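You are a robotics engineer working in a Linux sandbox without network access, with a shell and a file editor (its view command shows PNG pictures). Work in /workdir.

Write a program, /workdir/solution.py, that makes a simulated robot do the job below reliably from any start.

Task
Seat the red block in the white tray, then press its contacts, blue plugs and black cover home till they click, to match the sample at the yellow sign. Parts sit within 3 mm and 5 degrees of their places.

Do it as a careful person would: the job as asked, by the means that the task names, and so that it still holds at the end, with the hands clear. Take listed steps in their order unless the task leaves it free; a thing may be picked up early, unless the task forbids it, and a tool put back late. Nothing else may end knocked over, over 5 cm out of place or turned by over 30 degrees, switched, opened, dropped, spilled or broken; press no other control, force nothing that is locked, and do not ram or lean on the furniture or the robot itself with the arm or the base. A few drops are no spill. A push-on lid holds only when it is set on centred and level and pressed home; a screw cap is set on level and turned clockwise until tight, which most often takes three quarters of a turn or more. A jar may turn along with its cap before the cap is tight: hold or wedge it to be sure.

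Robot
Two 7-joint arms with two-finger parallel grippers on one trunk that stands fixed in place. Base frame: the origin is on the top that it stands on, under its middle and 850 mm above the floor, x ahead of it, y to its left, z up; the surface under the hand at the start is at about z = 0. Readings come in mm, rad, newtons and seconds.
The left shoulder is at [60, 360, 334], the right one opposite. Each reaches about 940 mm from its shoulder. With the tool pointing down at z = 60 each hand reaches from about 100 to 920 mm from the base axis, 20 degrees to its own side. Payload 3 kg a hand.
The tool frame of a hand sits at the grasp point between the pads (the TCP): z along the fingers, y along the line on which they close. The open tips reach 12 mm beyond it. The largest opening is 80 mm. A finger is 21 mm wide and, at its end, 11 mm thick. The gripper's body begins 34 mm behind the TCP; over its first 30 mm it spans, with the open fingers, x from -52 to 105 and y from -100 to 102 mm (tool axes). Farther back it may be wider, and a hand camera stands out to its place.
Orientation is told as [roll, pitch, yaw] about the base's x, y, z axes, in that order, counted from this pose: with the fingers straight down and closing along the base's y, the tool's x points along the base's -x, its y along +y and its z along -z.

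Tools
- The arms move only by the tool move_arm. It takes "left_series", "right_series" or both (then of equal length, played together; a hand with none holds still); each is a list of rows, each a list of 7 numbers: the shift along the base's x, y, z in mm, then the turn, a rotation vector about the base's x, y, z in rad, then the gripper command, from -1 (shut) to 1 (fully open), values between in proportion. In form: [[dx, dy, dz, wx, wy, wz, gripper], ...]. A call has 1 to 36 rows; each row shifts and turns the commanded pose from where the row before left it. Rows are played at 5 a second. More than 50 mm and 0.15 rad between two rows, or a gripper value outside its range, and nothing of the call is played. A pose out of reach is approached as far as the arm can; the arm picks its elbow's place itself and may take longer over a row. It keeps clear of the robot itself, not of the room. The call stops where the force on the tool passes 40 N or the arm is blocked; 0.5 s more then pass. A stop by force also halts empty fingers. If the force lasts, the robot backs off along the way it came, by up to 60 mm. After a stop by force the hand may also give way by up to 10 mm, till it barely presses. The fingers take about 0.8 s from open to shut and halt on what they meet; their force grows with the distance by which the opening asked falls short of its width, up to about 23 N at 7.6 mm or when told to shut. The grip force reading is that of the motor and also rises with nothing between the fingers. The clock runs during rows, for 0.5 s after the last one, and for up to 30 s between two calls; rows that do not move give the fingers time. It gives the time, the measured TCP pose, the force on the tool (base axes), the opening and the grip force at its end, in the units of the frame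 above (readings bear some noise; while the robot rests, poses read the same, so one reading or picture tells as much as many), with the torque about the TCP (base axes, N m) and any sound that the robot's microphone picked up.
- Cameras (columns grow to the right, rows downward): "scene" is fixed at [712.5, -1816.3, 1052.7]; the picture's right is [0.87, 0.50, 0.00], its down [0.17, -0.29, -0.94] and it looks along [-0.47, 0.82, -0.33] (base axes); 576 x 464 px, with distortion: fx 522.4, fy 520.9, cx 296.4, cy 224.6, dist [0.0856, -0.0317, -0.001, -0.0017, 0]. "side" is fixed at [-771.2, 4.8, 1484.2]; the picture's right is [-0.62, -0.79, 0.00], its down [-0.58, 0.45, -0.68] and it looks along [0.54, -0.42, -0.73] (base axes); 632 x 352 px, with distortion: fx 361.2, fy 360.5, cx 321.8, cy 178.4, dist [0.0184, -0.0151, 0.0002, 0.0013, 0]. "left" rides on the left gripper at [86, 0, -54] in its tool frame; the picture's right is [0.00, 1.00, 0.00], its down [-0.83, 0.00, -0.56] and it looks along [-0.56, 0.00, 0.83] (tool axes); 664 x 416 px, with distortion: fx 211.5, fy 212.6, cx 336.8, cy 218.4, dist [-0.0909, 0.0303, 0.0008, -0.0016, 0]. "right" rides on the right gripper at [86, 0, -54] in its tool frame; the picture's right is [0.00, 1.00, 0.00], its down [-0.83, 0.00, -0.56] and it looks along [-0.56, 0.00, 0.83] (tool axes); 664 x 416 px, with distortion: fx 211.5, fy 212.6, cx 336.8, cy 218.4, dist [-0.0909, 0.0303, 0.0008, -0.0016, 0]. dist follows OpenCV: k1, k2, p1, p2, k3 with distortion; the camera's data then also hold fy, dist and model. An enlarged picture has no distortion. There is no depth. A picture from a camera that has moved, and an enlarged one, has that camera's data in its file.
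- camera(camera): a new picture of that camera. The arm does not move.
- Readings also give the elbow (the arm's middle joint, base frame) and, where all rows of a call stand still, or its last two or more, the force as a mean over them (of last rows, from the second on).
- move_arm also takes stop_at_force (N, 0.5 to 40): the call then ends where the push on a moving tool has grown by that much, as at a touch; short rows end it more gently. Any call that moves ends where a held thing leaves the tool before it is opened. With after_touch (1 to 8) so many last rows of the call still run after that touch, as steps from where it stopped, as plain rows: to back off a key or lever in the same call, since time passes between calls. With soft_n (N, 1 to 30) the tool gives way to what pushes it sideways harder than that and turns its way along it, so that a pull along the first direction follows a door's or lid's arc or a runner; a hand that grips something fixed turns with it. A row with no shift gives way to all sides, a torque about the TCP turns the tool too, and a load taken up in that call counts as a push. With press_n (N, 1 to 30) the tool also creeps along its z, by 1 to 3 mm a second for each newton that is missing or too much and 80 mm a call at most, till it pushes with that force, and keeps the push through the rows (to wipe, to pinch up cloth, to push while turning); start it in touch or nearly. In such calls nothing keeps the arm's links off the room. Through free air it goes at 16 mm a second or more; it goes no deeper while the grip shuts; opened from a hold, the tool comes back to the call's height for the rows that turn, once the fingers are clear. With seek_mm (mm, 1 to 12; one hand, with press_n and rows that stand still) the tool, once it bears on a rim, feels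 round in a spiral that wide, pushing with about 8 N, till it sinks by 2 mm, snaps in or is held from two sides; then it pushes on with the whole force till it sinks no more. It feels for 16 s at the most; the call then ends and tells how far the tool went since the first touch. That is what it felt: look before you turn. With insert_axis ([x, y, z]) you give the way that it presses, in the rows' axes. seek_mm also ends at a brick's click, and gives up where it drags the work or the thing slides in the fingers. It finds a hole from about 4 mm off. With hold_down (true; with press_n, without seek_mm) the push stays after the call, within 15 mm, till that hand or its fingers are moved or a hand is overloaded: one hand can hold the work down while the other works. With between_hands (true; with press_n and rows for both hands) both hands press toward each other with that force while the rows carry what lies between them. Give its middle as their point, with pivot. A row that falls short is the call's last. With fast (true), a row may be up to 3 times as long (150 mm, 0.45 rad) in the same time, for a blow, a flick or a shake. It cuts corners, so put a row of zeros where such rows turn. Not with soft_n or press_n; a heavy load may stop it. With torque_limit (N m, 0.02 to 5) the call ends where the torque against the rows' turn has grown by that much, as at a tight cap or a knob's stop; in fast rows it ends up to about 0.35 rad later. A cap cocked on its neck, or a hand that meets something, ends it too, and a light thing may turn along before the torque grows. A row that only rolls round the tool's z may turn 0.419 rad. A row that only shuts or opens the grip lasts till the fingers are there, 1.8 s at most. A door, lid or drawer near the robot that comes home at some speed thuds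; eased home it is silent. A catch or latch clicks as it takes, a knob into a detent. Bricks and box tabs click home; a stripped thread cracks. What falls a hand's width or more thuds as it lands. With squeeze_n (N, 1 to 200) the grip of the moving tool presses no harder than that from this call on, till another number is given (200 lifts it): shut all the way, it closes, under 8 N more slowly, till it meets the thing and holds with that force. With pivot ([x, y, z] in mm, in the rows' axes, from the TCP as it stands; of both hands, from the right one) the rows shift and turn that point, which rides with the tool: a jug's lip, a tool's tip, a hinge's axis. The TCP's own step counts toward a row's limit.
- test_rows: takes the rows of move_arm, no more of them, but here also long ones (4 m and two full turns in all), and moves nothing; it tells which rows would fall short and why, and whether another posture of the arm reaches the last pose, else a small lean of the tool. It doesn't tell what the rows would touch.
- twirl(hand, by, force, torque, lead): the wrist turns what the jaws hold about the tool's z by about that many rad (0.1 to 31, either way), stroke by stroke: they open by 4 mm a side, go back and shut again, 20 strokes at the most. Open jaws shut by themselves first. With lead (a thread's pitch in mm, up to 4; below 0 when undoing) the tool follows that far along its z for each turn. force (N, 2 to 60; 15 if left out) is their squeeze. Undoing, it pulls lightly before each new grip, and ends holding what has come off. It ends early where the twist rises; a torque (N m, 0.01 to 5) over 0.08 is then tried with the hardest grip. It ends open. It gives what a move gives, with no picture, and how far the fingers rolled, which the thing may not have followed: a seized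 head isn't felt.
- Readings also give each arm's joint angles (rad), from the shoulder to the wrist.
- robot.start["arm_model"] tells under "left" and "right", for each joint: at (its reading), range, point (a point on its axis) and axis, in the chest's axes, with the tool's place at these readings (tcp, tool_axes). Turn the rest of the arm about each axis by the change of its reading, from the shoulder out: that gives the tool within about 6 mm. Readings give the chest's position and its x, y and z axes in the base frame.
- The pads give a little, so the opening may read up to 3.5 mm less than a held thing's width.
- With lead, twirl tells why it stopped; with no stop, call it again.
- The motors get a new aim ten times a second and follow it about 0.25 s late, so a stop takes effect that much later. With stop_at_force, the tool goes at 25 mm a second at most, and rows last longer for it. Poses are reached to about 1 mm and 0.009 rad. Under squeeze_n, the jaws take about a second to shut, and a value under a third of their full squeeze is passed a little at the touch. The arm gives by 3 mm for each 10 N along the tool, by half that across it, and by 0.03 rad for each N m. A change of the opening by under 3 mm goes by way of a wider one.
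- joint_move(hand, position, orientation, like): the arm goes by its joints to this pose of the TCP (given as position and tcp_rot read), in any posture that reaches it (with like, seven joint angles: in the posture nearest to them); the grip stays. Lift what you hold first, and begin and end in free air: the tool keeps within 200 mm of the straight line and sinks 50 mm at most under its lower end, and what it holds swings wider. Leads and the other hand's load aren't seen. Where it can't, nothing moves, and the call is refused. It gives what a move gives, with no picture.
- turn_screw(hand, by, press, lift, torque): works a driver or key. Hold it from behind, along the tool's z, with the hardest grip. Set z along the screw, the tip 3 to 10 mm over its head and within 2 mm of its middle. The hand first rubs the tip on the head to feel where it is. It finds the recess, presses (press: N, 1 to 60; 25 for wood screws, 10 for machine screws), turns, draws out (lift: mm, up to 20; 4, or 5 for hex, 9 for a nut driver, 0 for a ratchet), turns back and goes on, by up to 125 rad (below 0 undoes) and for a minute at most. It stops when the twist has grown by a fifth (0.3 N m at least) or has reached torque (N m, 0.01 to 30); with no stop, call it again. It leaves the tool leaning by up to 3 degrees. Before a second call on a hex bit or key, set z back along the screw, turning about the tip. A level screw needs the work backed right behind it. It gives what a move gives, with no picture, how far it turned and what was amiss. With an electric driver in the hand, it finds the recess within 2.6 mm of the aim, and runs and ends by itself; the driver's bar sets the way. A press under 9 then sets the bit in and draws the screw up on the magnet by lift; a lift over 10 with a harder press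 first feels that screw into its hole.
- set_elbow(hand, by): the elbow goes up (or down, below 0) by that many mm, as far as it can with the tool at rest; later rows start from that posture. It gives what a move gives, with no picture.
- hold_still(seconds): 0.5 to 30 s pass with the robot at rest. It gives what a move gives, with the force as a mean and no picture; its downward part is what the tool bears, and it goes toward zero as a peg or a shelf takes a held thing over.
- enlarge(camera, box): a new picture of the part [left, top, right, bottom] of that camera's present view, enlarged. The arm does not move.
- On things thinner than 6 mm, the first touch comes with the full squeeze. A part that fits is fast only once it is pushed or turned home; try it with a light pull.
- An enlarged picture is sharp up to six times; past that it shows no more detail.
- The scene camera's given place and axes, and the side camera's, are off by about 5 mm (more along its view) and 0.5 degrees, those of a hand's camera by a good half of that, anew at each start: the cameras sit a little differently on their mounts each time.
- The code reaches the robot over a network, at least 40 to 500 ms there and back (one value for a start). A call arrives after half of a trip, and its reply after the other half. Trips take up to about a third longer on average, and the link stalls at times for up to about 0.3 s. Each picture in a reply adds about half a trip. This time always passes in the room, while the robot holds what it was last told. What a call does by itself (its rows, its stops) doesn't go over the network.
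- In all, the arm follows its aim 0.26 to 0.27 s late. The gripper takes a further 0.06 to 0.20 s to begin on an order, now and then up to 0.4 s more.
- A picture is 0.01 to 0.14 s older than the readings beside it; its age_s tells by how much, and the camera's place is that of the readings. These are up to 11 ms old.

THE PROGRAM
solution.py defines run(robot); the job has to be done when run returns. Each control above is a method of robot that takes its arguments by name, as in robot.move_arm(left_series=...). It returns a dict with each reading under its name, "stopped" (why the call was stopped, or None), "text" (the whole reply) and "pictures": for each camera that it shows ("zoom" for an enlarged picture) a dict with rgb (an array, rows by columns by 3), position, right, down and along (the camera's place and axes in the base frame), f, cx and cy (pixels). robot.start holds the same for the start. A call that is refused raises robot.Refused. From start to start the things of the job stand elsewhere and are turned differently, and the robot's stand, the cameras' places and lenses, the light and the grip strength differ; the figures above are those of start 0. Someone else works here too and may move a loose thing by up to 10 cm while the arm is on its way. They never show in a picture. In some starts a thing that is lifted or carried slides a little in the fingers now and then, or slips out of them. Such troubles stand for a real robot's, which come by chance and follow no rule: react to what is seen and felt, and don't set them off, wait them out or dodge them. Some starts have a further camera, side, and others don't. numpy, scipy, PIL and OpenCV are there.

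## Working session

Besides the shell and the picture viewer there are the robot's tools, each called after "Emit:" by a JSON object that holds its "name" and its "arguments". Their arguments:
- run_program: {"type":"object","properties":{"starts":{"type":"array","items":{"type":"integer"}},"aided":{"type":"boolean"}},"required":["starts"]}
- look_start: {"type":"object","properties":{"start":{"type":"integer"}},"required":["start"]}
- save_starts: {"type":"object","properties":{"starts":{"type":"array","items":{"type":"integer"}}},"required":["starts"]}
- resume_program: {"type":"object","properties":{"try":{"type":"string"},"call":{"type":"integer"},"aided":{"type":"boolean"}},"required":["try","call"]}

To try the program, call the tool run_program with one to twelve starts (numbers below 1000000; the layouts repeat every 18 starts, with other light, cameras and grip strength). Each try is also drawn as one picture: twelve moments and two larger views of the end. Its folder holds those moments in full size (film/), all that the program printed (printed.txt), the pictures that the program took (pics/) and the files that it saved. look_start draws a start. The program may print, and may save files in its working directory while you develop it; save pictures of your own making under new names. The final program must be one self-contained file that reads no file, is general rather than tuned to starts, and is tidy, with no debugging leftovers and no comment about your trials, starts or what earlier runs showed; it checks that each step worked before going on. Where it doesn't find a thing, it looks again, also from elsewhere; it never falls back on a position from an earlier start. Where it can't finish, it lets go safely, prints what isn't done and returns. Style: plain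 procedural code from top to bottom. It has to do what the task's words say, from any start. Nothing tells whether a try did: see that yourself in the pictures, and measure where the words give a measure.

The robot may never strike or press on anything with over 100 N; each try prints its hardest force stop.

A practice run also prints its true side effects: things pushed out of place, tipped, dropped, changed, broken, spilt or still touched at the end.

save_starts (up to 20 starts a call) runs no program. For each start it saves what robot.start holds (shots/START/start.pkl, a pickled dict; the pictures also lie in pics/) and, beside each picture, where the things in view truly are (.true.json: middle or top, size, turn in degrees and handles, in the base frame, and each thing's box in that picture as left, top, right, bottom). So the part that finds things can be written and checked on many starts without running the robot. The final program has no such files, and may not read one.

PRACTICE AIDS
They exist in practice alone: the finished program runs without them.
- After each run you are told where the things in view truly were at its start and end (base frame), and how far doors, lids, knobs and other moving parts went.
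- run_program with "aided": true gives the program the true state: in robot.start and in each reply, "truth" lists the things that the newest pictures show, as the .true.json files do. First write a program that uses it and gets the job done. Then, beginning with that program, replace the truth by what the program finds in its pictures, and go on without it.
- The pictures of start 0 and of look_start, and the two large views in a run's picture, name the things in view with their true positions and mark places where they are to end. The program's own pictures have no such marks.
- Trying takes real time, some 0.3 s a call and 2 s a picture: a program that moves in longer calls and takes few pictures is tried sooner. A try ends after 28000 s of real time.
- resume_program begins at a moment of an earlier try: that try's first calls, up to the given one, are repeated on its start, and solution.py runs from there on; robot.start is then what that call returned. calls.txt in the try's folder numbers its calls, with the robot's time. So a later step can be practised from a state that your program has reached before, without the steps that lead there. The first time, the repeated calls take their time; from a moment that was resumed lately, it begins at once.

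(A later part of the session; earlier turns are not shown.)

```bash
cd /workdir && sed -n 224,480p runs/022_start202/trace.txt | grep -v photo | cut -c1-330
```

```text
 354.2 == seat_pin 6 silver real 745 cpu 71
 357.1   play r 3  <390.1 -351.9 143.5|62.3 -0.2 -0.1> err [-0.1 -0.3  1.7] F [ 0.6  0.4 -0.5] w 12.90 e48 [  59. -312.  657.] 
 360.5   play r 7  <355.6 -250.0 142.4|107.5 0.3 -0.2> err [-0.6 -1.3  0.6] F [0.3 0.  0.4] w 12.90 e57 [  26. -311.  655.] 
 360.5  find_pins [pic42,pic43] s[ 250.2 -341.6   20.6    0.5]:0.57 s[ 261.4 -340.7   22.7    2.8]:0.23 s[ 250.1 -329.7   20.3    0.7]:0.11 s[ 254.2 -297.9    5.5   92.1]:0.11
 367.9  elbow 57.42 -> 8.10 [  47.8 -355.9  658.9] None
 371.5   play r 13  <564.2 -564.8 420.0|22.7 -0.3 0.3> err [-0.8  0.2  0. ] F [ 0.2 -1.2  0. ] w 12.90 e-2 [ 117. -385.  654.] 
 371.5   noway l <250.4 -341.4 62.6|-120.0 0.0 0.0> strain 0.80 n33 left hand would fall short: row 30 (row 30: the arm would meet the other arm; short by 25.0 mm and 0.035 rad; no clear posture reaches the last pose from here; it does with the tool turned by [-0.227, 0.14, 0.0] rad about the base axes)
 371.5   noway l <250.4 -341.4 62.6|-105.0 0.0 0.0> strain 0.80 n33 left hand would fall short: row 30 (row 30: the arm would meet the other arm; short by 28.0 mm and 0.035 rad; no clear posture reaches the last pose from here; it does with the tool turned by [-0.262, 0.454, 0.0] rad about the base axes)
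 371.5   noway l <250.4 -341.4 62.6|-135.0 0.0 -0.0> strain 0.80 n33 left hand would fall short: row 30 (row 30: the arm would meet the other arm; short by 10.0 mm and 0.017 rad; another posture of the arm reaches the last pose)
 371.5   noway l <250.4 -341.4 62.6|-90.0 0.0 0.0> strain 0.80 n33 left hand would fall short: row 30 (row 30: the arm would meet the other arm; short by 29.0 mm and 0.035 rad; no clear posture reaches the last pose from here; it does with the tool turned by [0.0, 0.262, 0.0] rad about the base axes)
 371.5   noway l <250.4 -341.4 62.6|-150.0 0.0 -0.0> strain 0.80 n33 left hand would fall short: row 30 (row 30: the arm would meet the other arm; short by 19.0 mm and 0.035 rad; another posture of the arm reaches the last pose)
 371.5   noway l <250.4 -341.4 62.6|-75.0 0.0 0.0> strain 0.80 n33 left hand would fall short: row 30 (row 30: the arm would meet the other arm; short by 30.0 mm and 0.017 rad; no clear posture reaches the last pose from here; it does with the tool turned by [-0.14, 0.506, 0.0] rad about the base axes)
 385.0   play l 32  <250.2 -340.9 64.7|-164.7 -0.1 -0.1> err [-0.2  0.5  2.1] F [0.  0.1 0.2] w 21.60 e140 [271. 115. 398.] 
 386.4  elbow 139.96 -> 131.98 [263.8 113.9 408.2] None
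 386.4  grasp silver <250.1 -341.8 -0.4|0.0 0.3 -0.4> [left,<250.2 -341.6 33.6|-165.0 0.0 -0.0>] 22
 389.1   play l 4 4.0 <249.4 -341.7 33.7|-165.2 -0.1 -0.1> err [-0.7  0.1  0.1] F [0.7 0.  0. ] w 21.60 e128 [260. 108. 390.] 
 390.5   play l 1  <249.3 -341.6 33.4|-165.2 -0.1 -0.1> err [-0.5  0.1 -0.2] F [ 0.  -0.1  0.1] w 6.70 e128 [260. 108. 390.] 
 390.5  closed <0.7 0.0 33.5|-0.0 0.1 -0.0> 6.70
 390.5   noway l <335.4 -241.9 112.3|-147.8 -0.1 -0.0> strain 0.52 n9 left hand would fall short: row 2 (row 2: the arm would meet the other arm; short by 11.0 mm and 0.0 rad; another posture of the arm reaches the last pose)
 390.5   noway l <335.4 -241.7 112.3|-162.8 -0.1 -0.0> strain 0.52 n9 left hand would fall short: row 2 (row 2: the arm would meet the other arm; short by 11.0 mm and 0.0 rad; another posture of the arm reaches the last pose)
 390.5   noway l <335.6 -242.0 112.3|-132.8 -0.1 -0.0> strain 0.52 n10 left hand would fall short: row 2 (row 2: the arm would meet the other arm; short by 11.0 mm and 0.0 rad; another posture of the arm reaches the last pose)
 390.5   noway l <336.3 -242.1 112.3|-57.8 -0.1 -0.0> strain 0.52 n20 left hand would fall short: row 2 (row 2: the arm would meet the other arm; short by 11.0 mm and 0.0 rad; another posture of the arm reaches the last pose)
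 390.5   noway l <335.3 -241.6 112.3|-177.8 -0.1 0.0> strain 0.52 n9 left hand would fall short: row 2 (row 2: the arm would meet the other arm; short by 11.0 mm and 0.0 rad; another posture of the arm reaches the last pose)
 390.5   noway l <335.7 -242.1 112.3|-117.8 -0.1 -0.0> strain 0.52 n12 left hand would fall short: row 2 (row 2: the arm would meet the other arm; short by 11.0 mm and 0.0 rad; another posture of the arm reaches the last pose)
 390.5   noway l <335.4 -241.4 112.3|167.2 -0.1 0.0> strain 0.53 n9 left hand would fall short: row 2 (row 2: the arm would meet the other arm; short by 11.0 mm and 0.0 rad; another posture of the arm reaches the last pose)
 390.5   noway l <335.9 -242.2 112.3|-102.8 -0.1 -0.0> strain 0.52 n14 left hand would fall short: row 2 (row 2: the arm would meet the other arm; short by 11.0 mm and 0.0 rad; another posture of the arm reaches the last pose)
 390.5   noway l <336.0 -242.2 112.3|-87.8 -0.1 -0.0> strain 0.52 n16 left hand would fall short: row 2 (row 2: the arm would meet the other arm; short by 11.0 mm and 0.0 rad; another posture of the arm reaches the last pose)
 390.5   noway l <335.4 -241.2 112.3|152.2 -0.1 0.0> strain 0.63 n11 left hand would fall short: row 2 (row 2: the arm would meet the other arm; short by 11.0 mm and 0.0 rad; another posture of the arm reaches the last pose)
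 390.5   noway l <336.2 -242.2 112.3|-72.8 -0.1 -0.0> strain 0.52 n18 left hand would fall short: row 2 (row 2: the arm would meet the other arm; short by 11.0 mm and 0.0 rad; another posture of the arm reaches the last pose)
 390.5   noway l <336.5 -242.0 112.3|-42.8 -0.1 -0.0> strain 0.52 n22 left hand would fall short: row 2 (row 2: the arm would meet the other arm; short by 11.0 mm and 0.0 rad; another posture of the arm reaches the last pose)
 390.5   noway l <336.6 -241.9 112.3|-27.8 -0.1 -0.0> strain 0.53 n24 left hand would fall short: row 2 (row 2: the arm would meet the other arm; short by 11.0 mm and 0.0 rad; another posture of the arm reaches the last pose)
 390.5   noway l <335.6 -241.0 112.3|122.2 -0.1 0.0> strain 0.82 n15 left hand would fall short: row 2 (row 2: the arm would meet the other arm; short by 11.0 mm and 0.0 rad; another posture of the arm reaches the last pose)
 390.5   noway l <335.5 -241.1 112.3|137.2 -0.1 0.0> strain 0.73 n13 left hand would fall short: row 2 (row 2: the arm would meet the other arm; short by 11.0 mm and 0.0 rad; another posture of the arm reaches the last pose)
 390.5   noway l <336.6 -241.7 112.3|-12.8 -0.1 -0.0> strain 0.63 n26 left hand would fall short: row 2 (row 2: the arm would meet the other arm; short by 11.0 mm and 0.0 rad; another posture of the arm reaches the last pose)
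 390.5   noway l <336.7 -241.5 112.3|2.2 -0.1 -0.0> strain 0.73 n28 left hand would fall short: row 2 (row 2: the arm would meet the other arm; short by 11.0 mm and 0.0 rad; another posture of the arm reaches the last pose)
 390.5   noway l <335.8 -240.9 112.3|107.2 -0.1 0.0> strain 0.92 n17 left hand would fall short: row 2 (row 2: the arm would meet the other arm; short by 11.0 mm and 0.0 rad; another posture of the arm reaches the last pose)
 390.5   noway l <336.6 -241.4 112.3|17.2 -0.1 0.0> strain 0.82 n30 left hand would fall short: row 2 (row 2: the arm would meet the other arm; short by 11.0 mm and 0.0 rad; another posture of the arm reaches the last pose)
 390.5   noway l <336.6 -241.2 112.3|32.2 -0.1 0.0> strain 0.92 n32 left hand would fall short: row 2 (row 2: the arm would meet the other arm; short by 11.0 mm and 0.0 rad; another posture of the arm reaches the last pose)
 390.5 == put_down left real 848 cpu 83
 390.5   noway l <249.5 -342.0 48.7|-165.2 -0.1 -0.0> strain 0.79 n7 left hand would fall short: row 2 (row 2: the arm would meet the other arm; short by 11.0 mm and 0.0 rad; another posture of the arm reaches the last pose)
 404.7   play l 1 3.5 <249.5 -341.7 33.3|-165.2 -0.1 -0.1> err [-0.1 -0.   1.7] F [1.5 0.5 0.4] w 6.70 e128 [260. 108. 390.] ['stopped in row 1 (left hand): the force on the tool changed by as much']
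 406.0   play l 1  <249.3 -341.7 33.3|-165.2 -0.1 -0.1> err [-0.2  0.   0. ] F [0.4 0.9 0. ] w 18.90 e128 [260. 108. 390.] 
 406.0 PRINT silver pin 7: its hole is out of reach with this grip
 406.0 == seat_pin 6 silver real 853 cpu 83
 406.0 == search_patch [ 250.1 -341.5   -0.2] real 853 cpu 83
 406.0   noway l <207.3 -478.6 210.9|-172.6 18.0 -0.0> strain 1.29 
 406.0   noway l <166.4 -221.4 208.7|-172.6 20.0 -0.0> strain 0.37 n7 left hand would fall short: row 3, 4, 5, 6, 7 (row 3: the arm would meet the other arm; short by 10.0 mm and 0.017 rad; no clear posture reaches the last pose from here)
 406.0   noway l <240.0 -333.9 227.6|-172.6 5.0 -0.0> strain 0.76 n6 left hand would fall short: row 3, 4, 5, 6 (row 3: the arm would meet the other arm; short by 28.0 mm and 0.035 rad; no clear posture reaches the last pose from here; it does with the tool turned by [-0.262, -0.035, -0.017] rad about the base axes)
 406.0   noway l <137.4 -365.6 196.7|-172.6 33.0 0.0> strain 0.84 n8 left hand would fall short: row 1, 3, 4, 5, 6, 7, 8 (row 1: the arm would meet the other arm; short by 9.0 mm and 0.0 rad; no clear posture reaches the last pose from here)
 406.0   noway l <238.5 -429.6 223.0|-172.6 8.3 0.0> strain 1.13 
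 406.0   noway l <137.4 -270.1 199.4|-172.6 29.7 0.0> strain 0.45 n7 left hand would fall short: row 1, 3, 4, 5, 6, 7 (row 1: the arm would meet the other arm; short by 9.0 mm and 0.0 rad; no clear posture reaches the last pose from here)
 406.0   noway l <209.3 -247.8 221.2|-172.6 9.7 0.0> strain 0.38 n7 left hand would fall short: row 7 (row 7: the arm would meet the other arm; short by 34.0 mm and 0.035 rad; no clear posture reaches the last pose from here; it does with the tool turned by [-0.209, 0.157, -0.035] rad about the base axes)
 406.0   noway l <166.1 -452.0 200.5|-172.6 28.3 0.0> strain 1.18 
 406.0 == survey real 859 cpu 84
 410.5  elbow 128.07 -> 71.46 [208.7  83.1 432.9] None
 419.0   play l 32  <565.4 567.8 420.3|-22.9 -0.1 0.0> err [0.4 2.8 0.3] F [ 0.  -0.2 -0.5] w 18.90 e111 [ 91. 492. 631.] 
 423.9   play r 17  <263.6 -104.5 324.2|7.5 7.7 -0.3> err [-1.  -2.7 -0.5] F [0.1 0.3 0.6] w 12.90 e112 [ -94. -374.  622.] 
 427.3   play r 7  <416.7 -305.9 299.9|7.4 30.0 0.2> err [ 3.1 -0.7 -0.5] F [-0.4  0.8  0.9] w 12.90 e11 [  80. -346.  660.] 
 430.1   play r 4  <307.7 -343.1 321.8|7.5 9.8 0.2> err [-0.7  2.  -0.1] F [0.4 0.1 0.8] w 12.90 e25 [-134. -348.  601.] 
 434.7   play r 9  <370.5 -59.7 303.2|7.6 27.9 0.1> err [-0.1  2.2  1. ] F [ 0.6 -0.1  0.4] w 12.90 e1 [ 106. -314.  655.] 
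 434.7  find_part [pic45,pic46,pic47,pic48] block <350.7 -232.6 14.0|167.1 -0.0 -0.0> 0.66
 434.7  find_part [pic45,pic46,pic47,pic48] cover <362.6 -62.6 -1.3|26.5 -0.0 -0.0> 0.81
 434.7  find_part [pic45,pic46,pic47,pic48] rack <235.1 -169.3 -0.7|89.9 -0.0 0.0> 0.85
 434.7  find_pins [pic45,pic46,pic47,pic48] b[195.1 -91.2  18.8   0.3]:0.74 b[170.9 -11.1  19.3   0.4]:0.72 g[ 267.5 -114.2   20.8    1.4]:0.63 s[ 248.5 -339.7   20.8    1.4]:0.33 s[ 265.8 -126.3   20.7    3. ]:0.21 s[173.7 -26.7  21.1   2. ]:0.22 s[ 255.4 -132.1   25.2    1.9]:0.19 s[ 266.7 -136.7   21.     3. ]:0.20 s[ 256.8 -
 465.6   play r 8  <134.2 20.3 138.0|34.7 0.2 0.1> err [-1.9  0.2 -4.2] F [-0.5 -0.6  0.2] w 12.90 e22 [  50. -298.  654.] 
 468.9   play r 7  <233.3 -40.1 145.8|79.9 -0.2 -0.2> err [1.2 1.5 3.6] F [ 0.3 -0.3  0.7] w 12.90 e21 [  55. -326.  660.] 
 468.9  find_pins [pic49,pic50] b[170.1 -11.1  19.1   0.2]:0.79 s[211.1 -41.6  20.4   4.3]:0.16 s[174.4 -26.   22.6   5. ]:0.12 s[199.2 -40.7  21.1   2.9]:0.12
 477.2   play r 5  <405.5 -125.4 140.5|66.9 0.5 0.1> err [-1.8  0.4 -1.3] F [-0.8  0.7  0.2] w 12.90 e-1 [ 125. -317.  653.] 
 481.4   play r 7  <369.2 -26.7 141.2|111.6 0.1 0.1> err [ 3.7 -0.9 -0.6] F [-0.3 -0.3  0.4] w 12.90 e-6 [ 137. -286.  642.] 
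 481.4  find_pins [pic51,pic52] g[ 267.3 -113.8   21.2    0.2]:0.77 s[ 256.5 -171.9    0.2   92.5]:0.23 s[ 261.  -122.5    6.1   88.3]:0.23 s[256.4 -92.8  23.5   6.1]:0.15 s[ 291.2 -110.9   21.3    1.5]:0.19
 481.4 == survey real 1000 cpu 120
 490.3   play r 14  <262.1 -237.2 330.8|7.1 5.0 0.2> err [-2.5  0.7  2.1] F [-0.2  0.9 -0.4] w 12.90 e78 [-165. -406.  563.] 
 493.2   play r 4  <412.6 -173.5 297.8|7.7 32.8 -0.1> err [ 0.4 -4.  -0.3] F [-0.3  0.3  0.3] w 12.90 e-1 [ 114. -332.  656.] 
 496.5   play r 6  <372.4 -371.4 310.6|7.2 20.8 0.2> err [-0.9  3.   1.7] F [-0.4  1.   0. ] w 12.90 e-1 [ -15. -358.  654.] 
 500.6   play r 10  <305.3 -32.2 313.2|7.3 17.2 -0.1> err [-1.8  0.3 -0.2] F [-1.1  0.   0.1] w 12.90 e40 [  30. -333.  659.] 
 500.6  find_part [pic53,pic54,pic55,pic56] block <350.6 -232.6 14.2|167.4 -0.0 -0.0> 0.66
 500.6  find_part [pic53,pic54,pic55,pic56] cover <362.8 -62.5 -1.2|26.6 0.0 0.0> 0.76
 500.6  find_part [pic53,pic54,pic55,pic56] rack <235.4 -169.4 -0.6|90.0 0.0 0.0> 0.83
 500.6  find_pins [pic53,pic54,pic55,pic56] b[171.1 -10.8  19.    0.3]:0.71 b[195.1 -91.4  18.9   0.4]:0.70 g[ 267.9 -114.5   20.6    0.6]:0.60 s[ 249.1 -340.6   20.7    0.8]:0.30 s[170.3 -23.7  20.9   1.3]:0.21 s[ 201.7 -103.6   20.9    3.1]:0.19 s[180.8 -19.2  20.8   1. ]:0.17 s[ 232.9 -249.5   24.6    1.7]:0.15 s[432.2  43.6 
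 533.5   play r 5  <181.9 -47.7 142.8|15.2 0.0 -0.1> err [ 0.1 -0.8  0.8] F [-0.5 -0.2 -0.6] w 12.90 e67 [  -1. -332.  652.] 
 538.2   play r 13  <312.6 -14.3 143.6|105.3 0.0 0.3> err [-0.1  1.4  1.6] F [ 0.1 -0.3  1.2] w 12.90 e-2 [ 112. -292.  648.] 
 538.2  find_pins [pic57,pic58] b[193.8 -91.4  19.    1. ]:0.84 s[234.7 -90.1  26.4   5.2]:0.10
 544.0   play r 4  <240.7 -36.6 142.9|76.6 -0.2 0.1> err [2.3 0.3 1. ] F [-0.3  0.2 -0.4] w 12.90 e32 [  52. -309.  655.] 
 546.8   play r 3  <319.4 5.2 144.6|76.9 0.2 -0.2> err [-0.7 -0.5  2.7] F [-0.6 -0.1 -0.3] w 12.90 e-9 [ 124. -285.  645.] 
 546.8  find_pins [pic59,pic60] b[170.  -10.5  18.9   1.3]:0.81 s[174.5 -22.1  21.7   3. ]:0.23
 552.2   play r 3  <229.1 -10.9 140.8|95.0 0.1 -0.0> err [-1.2 -1.2  0.9] F [0.9 1.  0.4] w 12.90 e18 [  68. -302.  654.] 
 555.5   play r 7  <293.3 56.4 139.2|94.8 0.2 0.2> err [-1.8  0.5 -0.7] F [0.2 0.5 0.9] w 12.90 e-30 [ 147. -265.  637.] 
 555.5  find_pins [pic61,pic62] b[169.9 -10.5  18.5   1.1]:0.80 s[179.9  -4.4  22.1   2.1]:0.14
 561.0   play r 2  <314.8 -22.4 141.5|97.3 -0.3 -0.0> err [-0.6 -3.3  1.4] F [-0.1 -0.8 -0.1] w 12.90 e1 [ 108. -294.  651.] 
 563.7   play r 3  <254.8 -86.2 138.9|97.7 -0.1 -0.1> err [ 0.9  1.5 -1.2] F [ 0.8 -0.1  0.3] w 12.90 e42 [  32. -328.  658.] 
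 563.7  find_pins [pic63,pic64] b[194.5 -91.3  19.6   1.1]:0.83 s[219.  -93.5  21.3   0.3]:0.15 s[205.5 -92.   22.2   1.2]:0.26
 574.1   play r 19  <565.9 -564.8 422.7|22.9 0.1 -0.1> err [0.9 0.2 2.7] F [0.5 0.6 0.1] w 12.90 e-3 [ 121. -388.  654.] 
 580.5   play l 24  <206.0 -91.3 62.8|179.9 -0.1 0.1> err [ 1.1  1.  -1.4] F [-0.3  0.2 -0.2] w 21.90 e193 [293. 266. 543.] 
 582.4  elbow 192.88 -> 74.16 [186.4 210.7 597.5] None
 582.4  grasp silver <205.9 -91.8 1.2|-0.0 -1.0 0.5> [left,<205.4 -92.0 35.2|180.0 -0.0 0.0>] 22
 585.2   play l 4 4.0 <204.0 -92.6 35.3|-180.0 -0.1 0.1> err [-0.9 -0.4  0.1] F [0.7 0.7 0.7] w 21.90 e81 [196. 198. 580.] 
 586.7   play l 1  <204.1 -92.5 35.4|-180.0 -0.1 0.1> err [-0.5 -0.1  0.2] F [0.2 0.  0. ] w 6.80 e81 [196. 198. 580.] 
< truncated lines 98-131 >
... 389.7] None
 653.5  grasp silver <248.5 -340.9 0.9|0.0 0.7 -0.2> [left,<248.8 -340.8 34.9|-135.0 -0.0 -0.0>] 22
 656.3   play l 4 4.0 <249.5 -339.7 34.5|-134.7 -0.1 -0.0> err [ 0.6  1.3 -0.4] F [ 0.9 -0.3 -0.8] w 22.20 e141 [272. 116. 374.] 
 657.6   play l 1  <249.4 -339.6 34.1|-134.7 -0.1 -0.0> err [ 0.3  0.9 -0.7] F [-0.2 -0.5  0.3] w 7.00 e141 [272. 116. 374.] 
 657.6  closed <-1.4 0.0 34.1|0.0 0.1 0.0> 7.00
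 657.6   noway l <335.9 -240.1 112.4|-117.7 -0.1 -0.0> strain 0.52 n9 left hand would fall short: row 2 (row 2: the arm would meet the other arm; short by 32.0 mm and 0.0 rad; another posture of the arm reaches the last pose)
 657.6   noway l <335.5 -239.9 112.4|-102.7 -0.1 -0.0> strain 0.51 n10 left hand would fall short: row 2 (row 2: the arm would meet the other arm; short by 32.0 mm and 0.0 rad; another posture of the arm reaches the last pose)
 657.6   noway l <334.8 -240.0 112.4|-72.7 -0.1 -0.0> strain 0.51 n14 left hand would fall short: row 2 (row 2: the arm would meet the other arm; short by 32.0 mm and 0.0 rad; another posture of the arm reaches the last pose)
 657.6   noway l <335.2 -239.9 112.4|-87.7 -0.1 -0.0> strain 0.51 n12 left hand would fall short: row 2 (row 2: the arm would meet the other arm; short by 32.0 mm and 0.0 rad; another posture of the arm reaches the last pose)
 657.6   noway l <336.4 -240.6 112.4|-147.7 -0.1 -0.0> strain 0.52 n9 left hand would fall short: row 2 (row 2: the arm would meet the other arm; short by 32.0 mm and 0.0 rad; another posture of the arm reaches the last pose)
 657.6   noway l <336.7 -241.3 112.4|-177.7 -0.1 -0.0> strain 0.52 n11 left hand would fall short: row 2 (row 2: the arm would meet the other arm; short by 32.0 mm and 0.0 rad; another posture of the arm reaches the last pose)
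 657.6   noway l <336.6 -241.7 112.4|167.3 -0.1 0.0> strain 0.53 n13 left hand would fall short: row 2 (row 2: the arm would meet the other arm; short by 32.0 mm and 0.0 rad; another posture of the arm reaches the last pose)
 657.6   noway l <334.5 -240.1 112.4|-57.7 -0.1 -0.0> strain 0.51 n16 left hand would fall short: row 2 (row 2: the arm would meet the other arm; short by 32.0 mm and 0.0 rad; another posture of the arm reaches the last pose)
 657.6   noway l <336.2 -240.3 112.4|-132.7 -0.1 -0.0> strain 0.52 n9 left hand would fall short: row 2 (row 2: the arm would meet the other arm; short by 32.0 mm and 0.0 rad; another posture of the arm reaches the last pose)
 657.6   noway l <333.9 -240.7 112.4|-27.7 -0.1 -0.0> strain 0.53 n20 left hand would fall short: row 2 (row 2: the arm would meet the other arm; short by 32.0 mm and 0.0 rad; another posture of the arm reaches the last pose)
 657.6   noway l <336.5 -242.0 112.4|152.3 -0.1 0.0> strain 0.63 n15 left hand would fall short: row 2 (row 2: the arm would meet the other arm; short by 32.0 mm and 0.0 rad; another posture of the arm reaches the last pose)
 657.6   noway l <336.6 -240.9 112.4|-162.7 -0.1 -0.0> strain 0.52 n9 left hand would fall short: row 2 (row 2: the arm would meet the other arm; short by 32.0 mm and 0.0 rad; another posture of the arm reaches the last pose)
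 657.6   noway l <333.8 -241.0 112.4|-12.7 -0.1 -0.0> strain 0.63 n22 left hand would fall short: row 2 (row 2: the arm would meet the other arm; short by 32.0 mm and 0.0 rad; another posture of the arm reaches the last pose)
 657.6   noway l <336.3 -242.3 112.4|137.3 -0.1 0.0> strain 0.72 n17 left hand would fall short: row 2 (row 2: the arm would meet the other arm; short by 32.0 mm and 0.0 rad; another posture of the arm reaches the last pose)
 657.6   noway l <334.2 -240.4 112.4|-42.7 -0.1 -0.0> strain 0.51 n18 left hand would fall short: row 2 (row 2: the arm would meet the other arm; short by 32.0 mm and 0.0 rad; another posture of the arm reaches the last pose)
 657.6   noway l <333.8 -241.4 112.4|2.3 -0.1 0.0> strain 0.73 n24 left hand would fall short: row 2 (row 2: the arm would meet the other arm; short by 32.0 mm and 0.0 rad; another posture of the arm reaches the last pose)
 657.6   noway l <334.0 -242.1 112.4|32.3 -0.1 0.0> strain 0.92 n28 left hand would fall short: row 2 (row 2: the arm would meet the other arm; short by 32.0 mm and 0.0 rad; another posture of the arm reaches the last pose)
 657.6   noway l <333.8 -241.8 112.4|17.3 -0.1 0.0> strain 0.83 n26 left hand would fall short: row 2 (row 2: the arm would meet the other arm; short by 32.0 mm and 0.0 rad; another posture of the arm reaches the last pose)
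 657.6   noway l <336.0 -242.6 112.4|122.3 -0.1 0.0> strain 0.82 n19 left hand would fall short: row 2 (row 2: the arm would meet the other arm; short by 32.0 mm and 0.0 rad; another posture of the arm reaches the last pose)
 657.6   noway l <335.7 -242.7 112.4|107.3 -0.1 0.0> strain 0.92 n21 left hand would fall short: row 2 (row 2: the arm would meet the other arm; short by 32.0 mm and 0.0 rad; another posture of the arm reaches the last pose)
 657.6 == put_down left real 1356 cpu 184
 657.6   noway l <249.8 -340.0 49.5|-134.7 -0.1 -0.0> strain 0.78 n7 left hand would fall short: row 2 (row 2: the arm would meet the other arm; short by 32.0 mm and 0.0 rad; another posture of the arm reaches the last pose)
 672.1   play l 1 3.5 <250.2 -340.7 34.0|-134.8 -0.1 0.0> err [ 1.  -0.6  1.5] F [-1.1 -1.1  0.5] w 7.00 e140 [272. 114. 369.] ['stopped in row 1 (left hand): the force on the tool changed by as much']
 673.4   play l 1  <250.2 -340.7 34.0|-134.8 -0.1 0.0> err [0. 0. 0.] F [-0.3 -0.8  0.4] w 19.00 e140 [272. 114. 369.] 
 673.4 PRINT silver pin 7: its hole is out of reach with this grip
 673.4 == seat_pin 6 silver real 1362 cpu 185
 673.4 == search_patch [ 249.2 -341.7   -0.1] real 1362 cpu 185
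 673.4   noway l <158.8 -225.1 206.6|-172.6 22.0 0.0> strain 0.38 n9 left hand would fall short: row 3, 4, 5, 6, 7, 8, 9 (row 3: the arm would meet the other arm; short by 20.0 mm and 0.07 rad; no clear posture reaches the last pose from here)
 673.4   noway l <213.4 -475.5 213.2|-172.6 16.0 0.0> strain 1.28 
 673.4   noway l <139.9 -383.7 196.9|-172.6 32.7 0.0> strain 0.91 n10 left hand would fall short: row 1, 3, 4, 5, 6, 7, 8, 9, 10 (row 1: the arm would meet the other arm; short by 8.0 mm and 0.0 rad; no clear posture reaches the last pose from here)
 673.4   noway l <235.7 -316.5 227.2|-172.6 5.3 0.0> strain 0.68 n8 left hand would fall short: row 1, 3, 4, 5, 6, 7, 8 (row 1: the arm would meet the other arm; short by 8.0 mm and 0.0 rad; no clear posture reaches the last pose from here; it does with the tool turned by [-0.262, -0.035, -0.017] rad about the base axes)
 673.4   noway l <134.2 -285.4 198.4|-172.6 30.8 -0.0> strain 0.51 n9 left hand would fall short: row 1, 3, 4, 5, 6, 7, 8, 9 (row 1: the arm would meet the other arm; short by 8.0 mm and 0.0 rad; no clear posture reaches the last pose from here)
 673.4   noway l <240.5 -414.9 224.6|-172.6 7.2 0.0> strain 1.07 
 673.4   noway l <172.3 -462.5 201.9|-172.6 26.8 0.0> strain 1.22 
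 673.4   noway l <200.9 -238.0 219.1|-172.6 11.2 0.0> strain 0.36 n8 left hand would fall short: row 3, 4, 5, 6, 7, 8 (row 3: the arm would meet the other arm; short by 10.0 mm and 0.035 rad; no clear posture reaches the last pose from here; it does with the tool turned by [-0.035, 0.262, 0.0] rad about the base axes)
 678.6   play l 9  <248.2 -340.3 64.5|-134.7 -0.1 -0.0> err [-131.8 -203.3  -80.7] F [0.6 0.5 0.2] w 19.00 e144 [274. 120. 390.] 
 679.8  elbow 144.23 -> 144.33 [273.9 119.8 389.8] None
 683.4   play l 9  <277.3 -76.4 147.9|-120.7 0.1 0.4> err [ 0.8 -0.1  2.7] F [ 1.4  0.  -0.1] w 19.00 e274 [356. 380. 473.] 
 685.5  elbow 273.88 -> 102.68 [205.6 297.9 618. ] None
 688.6   play l 6  <344.6 -166.7 145.6|-165.6 0.0 -0.6> err [-0.1  0.4  0.4] F [0.2 0.6 0.8] w 19.00 e151 [285. 260. 545.] 
 690.6  elbow 150.67 -> 43.39 [194.2 203.1 589.2] None
 690.6  find_pins [pic73,pic74] s[ 297.7 -117.3   21.3    2.3]:0.14
 697.5   play l 3  <271.6 -247.0 139.9|-176.4 0.1 -0.1> err [ 2.  -0.7 -1.2] F [-0.1 -0.7  0.4] w 19.00 e56 [188. 161. 561.] 
 700.1   play l 3  <204.1 -180.4 142.3|-176.4 0.1 0.3> err [-1.   0.1  1.2] F [0.3 0.6 0.3] w 19.00 e51 [154. 202. 606.] 
 700.1  find_pins [pic75,pic76] s[ 248.  -340.7   20.5    0.8]:0.61 s[ 254.4 -267.3   25.2    4.1]:0.20 s[ 258.5 -328.1    2.2   93.2]:0.17 s[ 252.3 -327.    23.2    3.9]:0.19 s[ 275.2 -312.7   21.     3.1]:0.16
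 707.6   play l 3  <248.4 -281.9 139.3|-176.4 -0.1 -0.2> err [ 0.6 -0.8 -1.1] F [ 0.1 -0.3  0.2] w 19.00 e122 [246. 163. 515.] 
 708.9  elbow 122.43 -> 122.14 [245.6 161.3 513.7] None
 711.4   play l 3  <185.8 -213.0 141.6|-176.4 0.1 0.3> err [2.3 2.  1.2] F [ 0.1 -0.5 -0.5] w 19.00 e127 [226. 198. 565.] 
 713.1  elbow 127.07 -> 56.74 [156.6 184.2 593.2] None
 713.1  find_pins [pic77,pic78] s[ 248.3 -340.8   20.9    1.8]:0.60 s[ 250.  -329.8   22.6    0.9]:0.19
 723.6   play l 6  <249.2 -343.2 63.3|165.4 0.2 0.1> err [ 1.6 -1.6  0.5] F [0.4 0.  0.5] w 22.10 e159 [287. 127. 353.] 
 725.2  elbow 158.91 -> 138.99 [270.1 114.9 388.2] None
 725.2  grasp silver <248.8 -340.3 -0.1|-0.0 -1.2 1.4> [left,<248.2 -340.9 33.9|165.0 -0.0 0.0>] 22
 727.9   play l 4 4.0 <247.9 -341.5 32.9|165.1 0.1 0.0> err [-0.4 -0.6 -1. ] F [-1.   0.  -0.1] w 22.10 e140 [271. 113. 374.] 
 729.4   play l 1  <247.8 -341.5 33.0|165.1 0.1 0.0> err [-0.3 -0.4 -0.5] F [ 0.4  0.9 -0.5] w 6.60 e140 [271. 113. 374.] 
 729.4  closed <0.2 -0.0 33.0|0.0 -0.1 -0.0> 6.60
 729.4   noway l <335.0 -241.5 111.3|-147.7 0.1 -0.0> strain 0.52 n12 left hand would fall short: row 2 (row 2: the arm would meet the other arm; short by 32.0 mm and 0.0 rad; another posture of the arm reaches the last pose)
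 729.4   noway l <335.4 -241.6 111.3|-57.7 0.1 -0.0> strain 0.52 n24 left hand would fall short: row 2 (row 2: the arm would meet the other arm; short by 32.0 mm and 0.0 rad; another posture of the arm reaches the last pose)
 729.4   noway l <334.9 -241.4 111.3|-162.7 0.1 -0.0> strain 0.52 n10 left hand would fall short: row 2 (row 2: the arm would meet the other arm; short by 32.0 mm and 0.0 rad; another posture of the arm reaches the last pose)
 729.4   noway l <334.9 -241.4 111.3|-177.7 0.1 -0.0> strain 0.52 n9 left hand would fall short: row 2 (row 2: the arm would meet the other arm; short by 32.0 mm and 0.0 rad; another posture of the arm reaches the last pose)
 729.4   noway l <334.9 -241.3 111.3|167.3 0.1 0.0> strain 0.53 n9 left hand would fall short: row 2 (row 2: the arm would meet the other arm; short by 32.0 mm and 0.0 rad; another posture of the arm reaches the last pose)
 729.4   noway l <335.0 -241.6 111.3|-132.7 0.1 -0.0> strain 0.52 n14 left hand would fall short: row 2 (row 2: the arm would meet the other arm; short by 32.0 mm and 0.0 rad; another posture of the arm reaches the last pose)
 729.4   noway l <335.1 -241.1 111.3|122.3 0.1 0.0> strain 0.82 n11 left hand would fall short: row 2 (row 2: the arm would meet the other arm; short by 32.0 mm and 0.0 rad; another posture of the arm reaches the last pose)
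 729.4   noway l <335.0 -241.2 111.3|152.3 0.1 0.0> strain 0.63 n9 left hand would fall short: row 2 (row 2: the arm would meet the other arm; short by 32.0 mm and 0.0 rad; another posture of the arm reaches the last pose)
 729.4   noway l <335.1 -241.6 111.3|-117.7 0.1 -0.0> strain 0.52 n16 left hand would fall short: row 2 (row 2: the arm would meet the other arm; short by 32.0 mm and 0.0 rad; another posture of the arm reaches the last pose)
 729.4   noway l <335.2 -241.6 111.3|-102.7 0.1 -0.0> strain 0.52 n18 left hand would fall short: row 2 (row 2: the arm would meet the other arm; short by 32.0 mm and 0.0 rad; another posture of the arm reaches the last pose)
 729.4   noway l <335.2 -241.7 111.3|-87.7 0.1 -0.0> strain 0.52 n20 left hand would fall short: row 2 (row 2: the arm would meet the other arm; short by 32.0 mm and 0.0 rad; another posture of the arm reaches the last pose)
 729.4   noway l <335.0 -241.2 111.3|137.3 0.1 0.0> strain 0.72 n9 left hand would fall short: row 2 (row 2: the arm would meet the other arm; short by 32.0 mm and 0.0 rad; another posture of the arm reaches the last pose)
 729.4   noway l <335.3 -241.6 111.3|-72.7 0.1 -0.0> strain 0.52 n22 left hand would fall short: row 2 (row 2: the arm would meet the other arm; short by 32.0 mm and 0.0 rad; another posture of the arm reaches the last pose)
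 729.4   noway l <335.4 -241.6 111.3|-42.7 0.1 -0.0> strain 0.52 n26 left hand would fall short: row 2 (row 2: the arm would meet the other arm; short by 32.0 mm and 0.0 rad; another posture of the arm reaches the last pose)
 729.4   noway l <335.5 -241.5 111.3|-27.7 0.1 -0.0> strain 0.53 n28 left hand would fall short: row 2 (row 2: the arm would meet the other arm; short by 32.0 mm and 0.0 rad; another posture of the arm reaches the last pose)
 729.4   noway l <335.5 -241.4 111.3|-12.7 0.1 -0.0> strain 0.63 n30 left hand would fall short: row 2 (row 2: the arm would meet the other arm; short by 32.0 mm and 0.0 rad; another posture of the arm reaches the last pose)
 729.4   noway l <335.5 -241.4 111.3|2.3 0.1 0.0> strain 0.73 n32 left hand would fall short: row 2 (row 2: the arm would meet the other arm; short by 32.0 mm and 0.0 rad; another posture of the arm reaches the last pose)
 729.4   noway l <335.1 -241.1 111.3|107.3 0.1 0.0> strain 0.92 n13 left hand would fall short: row 2 (row 2: the arm would meet the other arm; short by 32.0 mm and 0.0 rad; another posture of the arm reaches the last pose)
 729.4   noway l <335.5 -241.2 111.3|32.3 0.1 0.0> strain 0.92 n18 left hand would fall short: row 1, 2, 3, 4 (row 1: the arm would meet the other arm; short by 32.0 mm and 0.0 rad; another posture of the arm reaches the last pose)
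 729.4   noway l <335.5 -241.3 111.3|17.3 0.1 0.0> strain 0.82 n34 left hand would fall short: row 2 (row 2: the arm would meet the other arm; short by 32.0 mm and 0.0 rad; another posture of the arm reaches the last pose)
 729.4 == put_down left real 1498 cpu 207
 729.4   noway l <248.1 -340.7 47.9|165.1 0.1 0.0> strain 0.78 n7 left hand would fall short: row 2 (row 2: the arm would meet the other arm; short by 32.0 mm and 0.0 rad; another posture of the arm reaches the last pose)
 744.7   play l 1 3.5 <247.9 -341.5 33.0|165.1 0.1 0.0> err [-0.1 -0.2  1.7] F [0.1 0.9 0.1] w 6.60 e140 [271. 113. 374.] ['stopped in row 1 (left hand): the force on the tool changed by as much']
 746.6   play l 1  <247.8 -341.5 32.9|165.1 0.1 0.0> err [-0.1  0.  -0.1] F [-0.1  0.3 -0.3] w 18.90 e140 [271. 113. 374.] 
 746.6 PRINT silver pin 7: its hole is out of reach with this grip
 746.6 == seat_pin 6 silver real 1504 cpu 207
 746.6 == search_patch [ 248.2 -341.6   -0. ] real 1504 cpu 207
 746.6   noway l <132.8 -289.2 198.2|-172.6 31.1 0.0> strain 0.53 n8 left hand would fall short: row 1, 3, 4, 5, 6, 7, 8 (row 1: the arm would meet the other arm; short by 10.0 mm and 0.0 rad; no clear posture reaches the last pose from here)
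```

```bash
cd /workdir && grep -h noway runs/02[12]_*/trace.txt | grep -o "(row [0-9]*: [^;]*;" | sed 's/(row [0-9]*: //' | sort | uniq -c | sort -rn | head; for d in runs/02[12]_*; do echo $d $(grep -c "noway.*fall short" $d/trace.txt) $(tail -1 $d/printed.txt); done; grep "noway r.*fall short" runs/022_start202/trace.txt | awk 'NR%25==1' | cut -c1-250 | head -14; cat elb.py; head -c 1500 runs/022_start202/calls.txt
```

```text
    123 the arm would meet the other arm;
    101 the arm would meet the robot's body;
     13 joint 3, 5 at its end (1 is at the shoulder);
      4 joint 3, 5, 6 at its end (1 is at the shoulder);
      1 the arm can't take that pose from this posture;
      1 joint 3 at its end (1 is at the shoulder);
runs/021_start0 0 real 937 cpu 116 pics 60 clicks 9
runs/021_start1 1 real 944 cpu 110 pics 63 clicks 9
runs/021_start11 0 real 1084 cpu 155 pics 75 clicks 9
runs/021_start12 0 real 960 cpu 106 pics 59 clicks 9
runs/021_start13 0 real 932 cpu 109 pics 59 clicks 9
runs/021_start14 0 real 869 cpu 108 pics 59 clicks 9
runs/021_start16 3 real 930 cpu 104 pics 56 clicks 9
runs/021_start17 0 real 898 cpu 116 pics 59 clicks 9
runs/021_start2 1 real 989 cpu 112 pics 60 clicks 9
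runs/021_start3 0 real 966 cpu 110 pics 60 clicks 9
runs/021_start4 15 real 1090 cpu 143 pics 77 clicks 9
runs/021_start6 1 real 989 cpu 128 pics 67 clicks 9
runs/022_start199 0 real 939 cpu 98 pics 57 clicks 9
runs/022_start200 21 real 1187 cpu 135 pics 66 clicks 9
runs/022_start201 0 real 1092 cpu 109 pics 62 clicks 9
runs/022_start202 201 real 9016 cpu 2640 pics 638 clicks 7
runs/022_start203 0 real 1274 cpu 216 pics 81 clicks 9
runs/022_start204 0 real 1041 cpu 113 pics 64 clicks 9
runs/022_start205 0 real 1021 cpu 145 pics 67 clicks 9
runs/022_start206 0 real 1051 cpu 121 pics 65 clicks 9
runs/022_start207 0 real 865 cpu 96 pics 57 clicks 9
runs/022_start208 0 real 932 cpu 102 pics 57 clicks 9
runs/022_start212 0 real 940 cpu 100 pics 57 clicks 9
runs/022_start213 0 real 1011 cpu 103 pics 63 clicks 9
1152.5   noway r <25.8 -65.7 198.9|-172.6 31.9 -0.0> strain 0.86 n5 right hand would fall short: row 3, 4, 5 (row 3: the arm would meet the robot's body; short by 20.0 mm and 0.052 rad; no clear posture reaches the last pose from here)
2404.0   noway r <14.9 -15.7 198.0|-172.6 33.0 0.0> strain 0.67 n4 right hand would fall short: row 2, 3, 4 (row 2: the arm would meet the robot's body; short by 13.0 mm and 0.035 rad; no clear posture reaches the last pose from here)
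3897.1   noway r <36.4 -93.4 200.4|-172.6 30.0 0.0> strain 0.98 n5 right hand would fall short: row 3, 4, 5 (row 3: the arm would meet the robot's body; short by 27.0 mm and 0.052 rad; no clear posture reaches the last pose from here; it does with th
5292.7   noway r <24.0 99.5 203.3|-172.6 26.5 0.0> strain 0.39 n4 right hand would fall short: row 2, 3, 4 (row 2: the arm would meet the robot's body; short by 11.0 mm and 0.035 rad; no clear posture reaches the last pose from here; it does with the
import re,glob,sys,numpy as np
for d in sorted(glob.glob(f'runs/{sys.argv[1]}_*'),key=lambda d:int(d.split('start')[1])):
    R={'r':[],'l':[]}
    for l in open(d+'/trace.txt'):
        m=re.match(r'\s*([\d.]+)\s+play (\w) \d+ .*?<(\S+) (\S+) (\S+)\|.* e(-?\d+) \[([^]]*)\]',l)
        if m: R[m[2]].append([float(m[1]),*map(float,m.group(3,4,5,6)),*map(float,m[7].split())])
    out=d.split('/')[1]
    for h,sg in (('r',-1),('l',1)):
        a=np.array(R[h]); 
        if len(sys.argv)<3: a=a[a[:,2]*sg<330]
        if len(a)==0: continue
        i=np.argmax(a[:,6]*sg-0.5*a[:,5]); out+=f' | {h} t{a[i,0]:.0f} tool{a[i,1:4].round()} elbow{a[i,5:]} max|e| {np.abs(a[:,4]).max():.0f} minz {a[:,7].min():.0f}'
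    print(out)
1 5.0 s move_arm
2 5.3 s test_rows
3 8.7 s move_arm
4 9.1 s enlarge
5 13.0 s test_rows
6 14.9 s move_arm
7 15.3 s enlarge
8 19.7 s test_rows
9 23.4 s move_arm
10 23.8 s enlarge
11 27.6 s test_rows
12 29.9 s move_arm
13 30.4 s enlarge
14 31.1 s test_rows
15 37.4 s move_arm
16 37.8 s enlarge
17 38.4 s test_rows
18 41.9 s move_arm
19 42.3 s enlarge
20 42.9 s test_rows
21 44.8 s move_arm
22 45.2 s enlarge
23 47.4 s test_rows
24 49.9 s move_arm
25 50.3 s enlarge
26 51.0 s test_rows
27 53.6 s move_arm
28 54.0 s enlarge
29 54.6 s test_rows
30 56.9 s move_arm
31 57.4 s enlarge
32 58.0 s test_rows
33 60.5 s move_arm
34 60.9 s enlarge
35 85.0 s test_rows
36 89.0 s move_arm
37 89.5 s enlarge
38 90.1 s test_rows
39 93.4 s move_arm
40 93.8 s enlarge
41 96.3 s test_rows
42 102.0 s move_arm
43 102.4 s enlarge
44 103.0 s test_rows
45 105.9 s move_arm
46 106.2 s enlarge
47 112.7 s test_rows
48 115.0 s move_arm
49 115.5 s enlarge
50 118.3 s move_arm
51 120.1 s move_arm
52 120.8 s test_rows
53 124.9 s move_arm
54 125.3 s enlarge
55 126.0 s test_rows
56 128.1 s move_arm
57 128.6 s enlarge
58 131.1 s move_arm
59 132.8 s move_arm
60 134.2 s move_arm
61 139.1 s move_arm
62 140.9 s move_arm
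63 141.9 s test_rows
64 144.0 s move_arm
65 144.3 s enlarge
66 145.0 s test_rows
67 148.3 s move_arm
68 148.6 s enlarge
69 150.2 s test_rows
70 152.1 s move_arm
71 152.6 s enlarge
72 153.3 s test_rows
73 155.6 s move_arm
74 156.0 s enlarge
75 161.3 s set_elbow
76 164.9 s move_arm
77 165.4 s test_rows
78 172.1 s m
```

```bash
cd /workdir && grep -H "noway.*at its end" runs/02[12]_*/trace.txt | cut -c1-240 | awk 'NR%3==1'; grep -n "noway.*at its end" runs/022_start200/trace.txt | head -1; grep -v photo runs/022_start200/trace.txt | grep -B14 -m1 "at its end" | cut -c1-200
```

```text
runs/022_start200/trace.txt: 387.8   noway r <438.2 84.3 115.3|35.8 -24.1 0.0> strain 0.40 n15 right hand would fall short: row 7, 9, 11 (row 7: joint 3, 5 at its end (1 is at the shoulder); short by 37.0 mm and 0.052 rad; another posture o
runs/022_start200/trace.txt: 387.8   noway r <437.7 84.4 115.3|125.8 -24.1 -0.0> strain 0.28 n19 right hand would fall short: row 5, 6, 7, 8, 9, 10, 11, 12, 13, 14, 15 (row 5: joint 3, 5 at its end (1 is at the shoulder); short by 13.0 mm a
runs/022_start200/trace.txt: 387.8   noway r <438.3 84.2 115.3|5.8 -24.1 0.0> strain 0.63 n16 right hand would fall short: row 12 (row 12: joint 3, 5, 6 at its end (1 is at the shoulder); short by 35.0 mm and 0.122 rad; another posture of t
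runs/022_start200/trace.txt: 387.8   noway r <437.8 84.5 115.3|95.8 -24.1 0.0> strain 0.06 n15 right hand would fall short: row 5, 6, 7, 8, 9, 10, 11 (row 5: joint 3, 5 at its end (1 is at the shoulder); short by 25.0 mm and 0.07 rad; anoth
runs/022_start200/trace.txt: 387.8   noway r <437.5 84.2 115.3|170.8 -24.1 -0.0> strain 0.56 n25 right hand would fall short: row 5, 6, 7, 8, 9, 10, 11, 12, 13, 14, 15, 16, 17, 18, 19, 20, 21 (row 5: joint 3, 5 at its end (1 is at the shoul
runs/022_start200/trace.txt: 387.8   noway r <437.5 84.1 115.3|-174.2 -24.1 -0.0> strain 0.64 n27 right hand would fall short: row 5, 6, 7, 8, 9, 10, 11, 12, 13, 14, 15, 16, 17, 18, 19, 20, 21, 22, 23 (row 5: joint 3, 5 at its end (1 is at 
262: 387.8   noway r <438.2 84.3 115.3|35.8 -24.1 0.0> strain 0.40 n15 right hand would fall short: row 7, 9, 11 (row 7: joint 3, 5 at its end (1 is at the shoulder); short by 37.0 mm and 0.052 rad; another posture of the arm reaches the last pose)
 362.4  lower 2.19
 363.6   play r 1  <461.7 7.8 55.7|171.0 0.0 0.0> err [-0.1  0.  -0.1] F [0.  0.  0.1] w 12.60 e-106 [ 290. -294.  557.] 
 364.6   play r 1  <462.1 8.2 96.1|171.0 0.0 0.0> err [0.3 0.4 0.3] F [ 0.1 -0.8 -0.6] w 12.60 e-101 [ 272. -303.  578.] 
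 364.6 == seat_pin 4 blue real 836 cpu 91
 368.1   play r 7  <209.3 25.5 142.0|-157.2 0.0 0.0> err [-0.6  1.1  1.9] F [-1.1  0.4 -0.4] w 12.60 e35 [  55. -276.  651.] 
 368.1   noway r <129.5 50.9 140.1|112.8 0.0 0.0> strain 0.49 n12 right hand would fall short: row 12 (row 12: the arm would meet the robot's body; short by 4.0 mm and 0.07 rad; another posture of the
 373.9   play r 18  <237.3 50.6 140.3|67.5 -0.2 0.1> err [ 0.1 -0.7  0.2] F [ 0.   0.1 -0.2] w 12.60 e158 [ -47. -209.  606.] 
 375.5  elbow 158.00 -> 67.97 [  37.7 -240.2  637.4] None
 375.5  find_pins [pic49,pic50] b[183.   78.   19.1   1. ]:0.77 s[166.9  82.2  22.    1.9]:0.12
 383.9   play r 6  <182.9 78.8 66.5|60.1 -24.0 -0.1> err [0.4 0.5 0.6] F [0.2 0.2 0.5] w 22.00 e109 [   4. -159.  582.] 
 383.9  grasp blue <183.3 77.8 0.1|0.0 -0.8 -0.6> [right,<182.9 78.0 36.9|60.0 -24.0 0.0>] 22
 386.5   play r 4 4.0 <183.1 78.4 36.8|60.1 -24.1 -0.1> err [ 0.3  0.3 -0.1] F [ 0.2 -0.1 -0.5] w 22.00 e137 [ -20. -139.  559.] 
 387.8   play r 1  <183.1 78.2 36.9|60.2 -24.1 -0.1> err [ 0.2 -0.   0.1] F [0.  0.  0.8] w 6.30 e137 [ -20. -139.  559.] 
 387.8  closed <15.3 0.0 33.2|0.0 24.1 -0.0> 6.30
 387.8   noway r <438.2 84.3 115.3|35.8 -24.1 0.0> strain 0.40 n15 right hand would fall short: row 7, 9, 11 (row 7: joint 3, 5 at its end (1 is at the shoulder); short by 37.0 mm and 0.052 rad; anoth
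```

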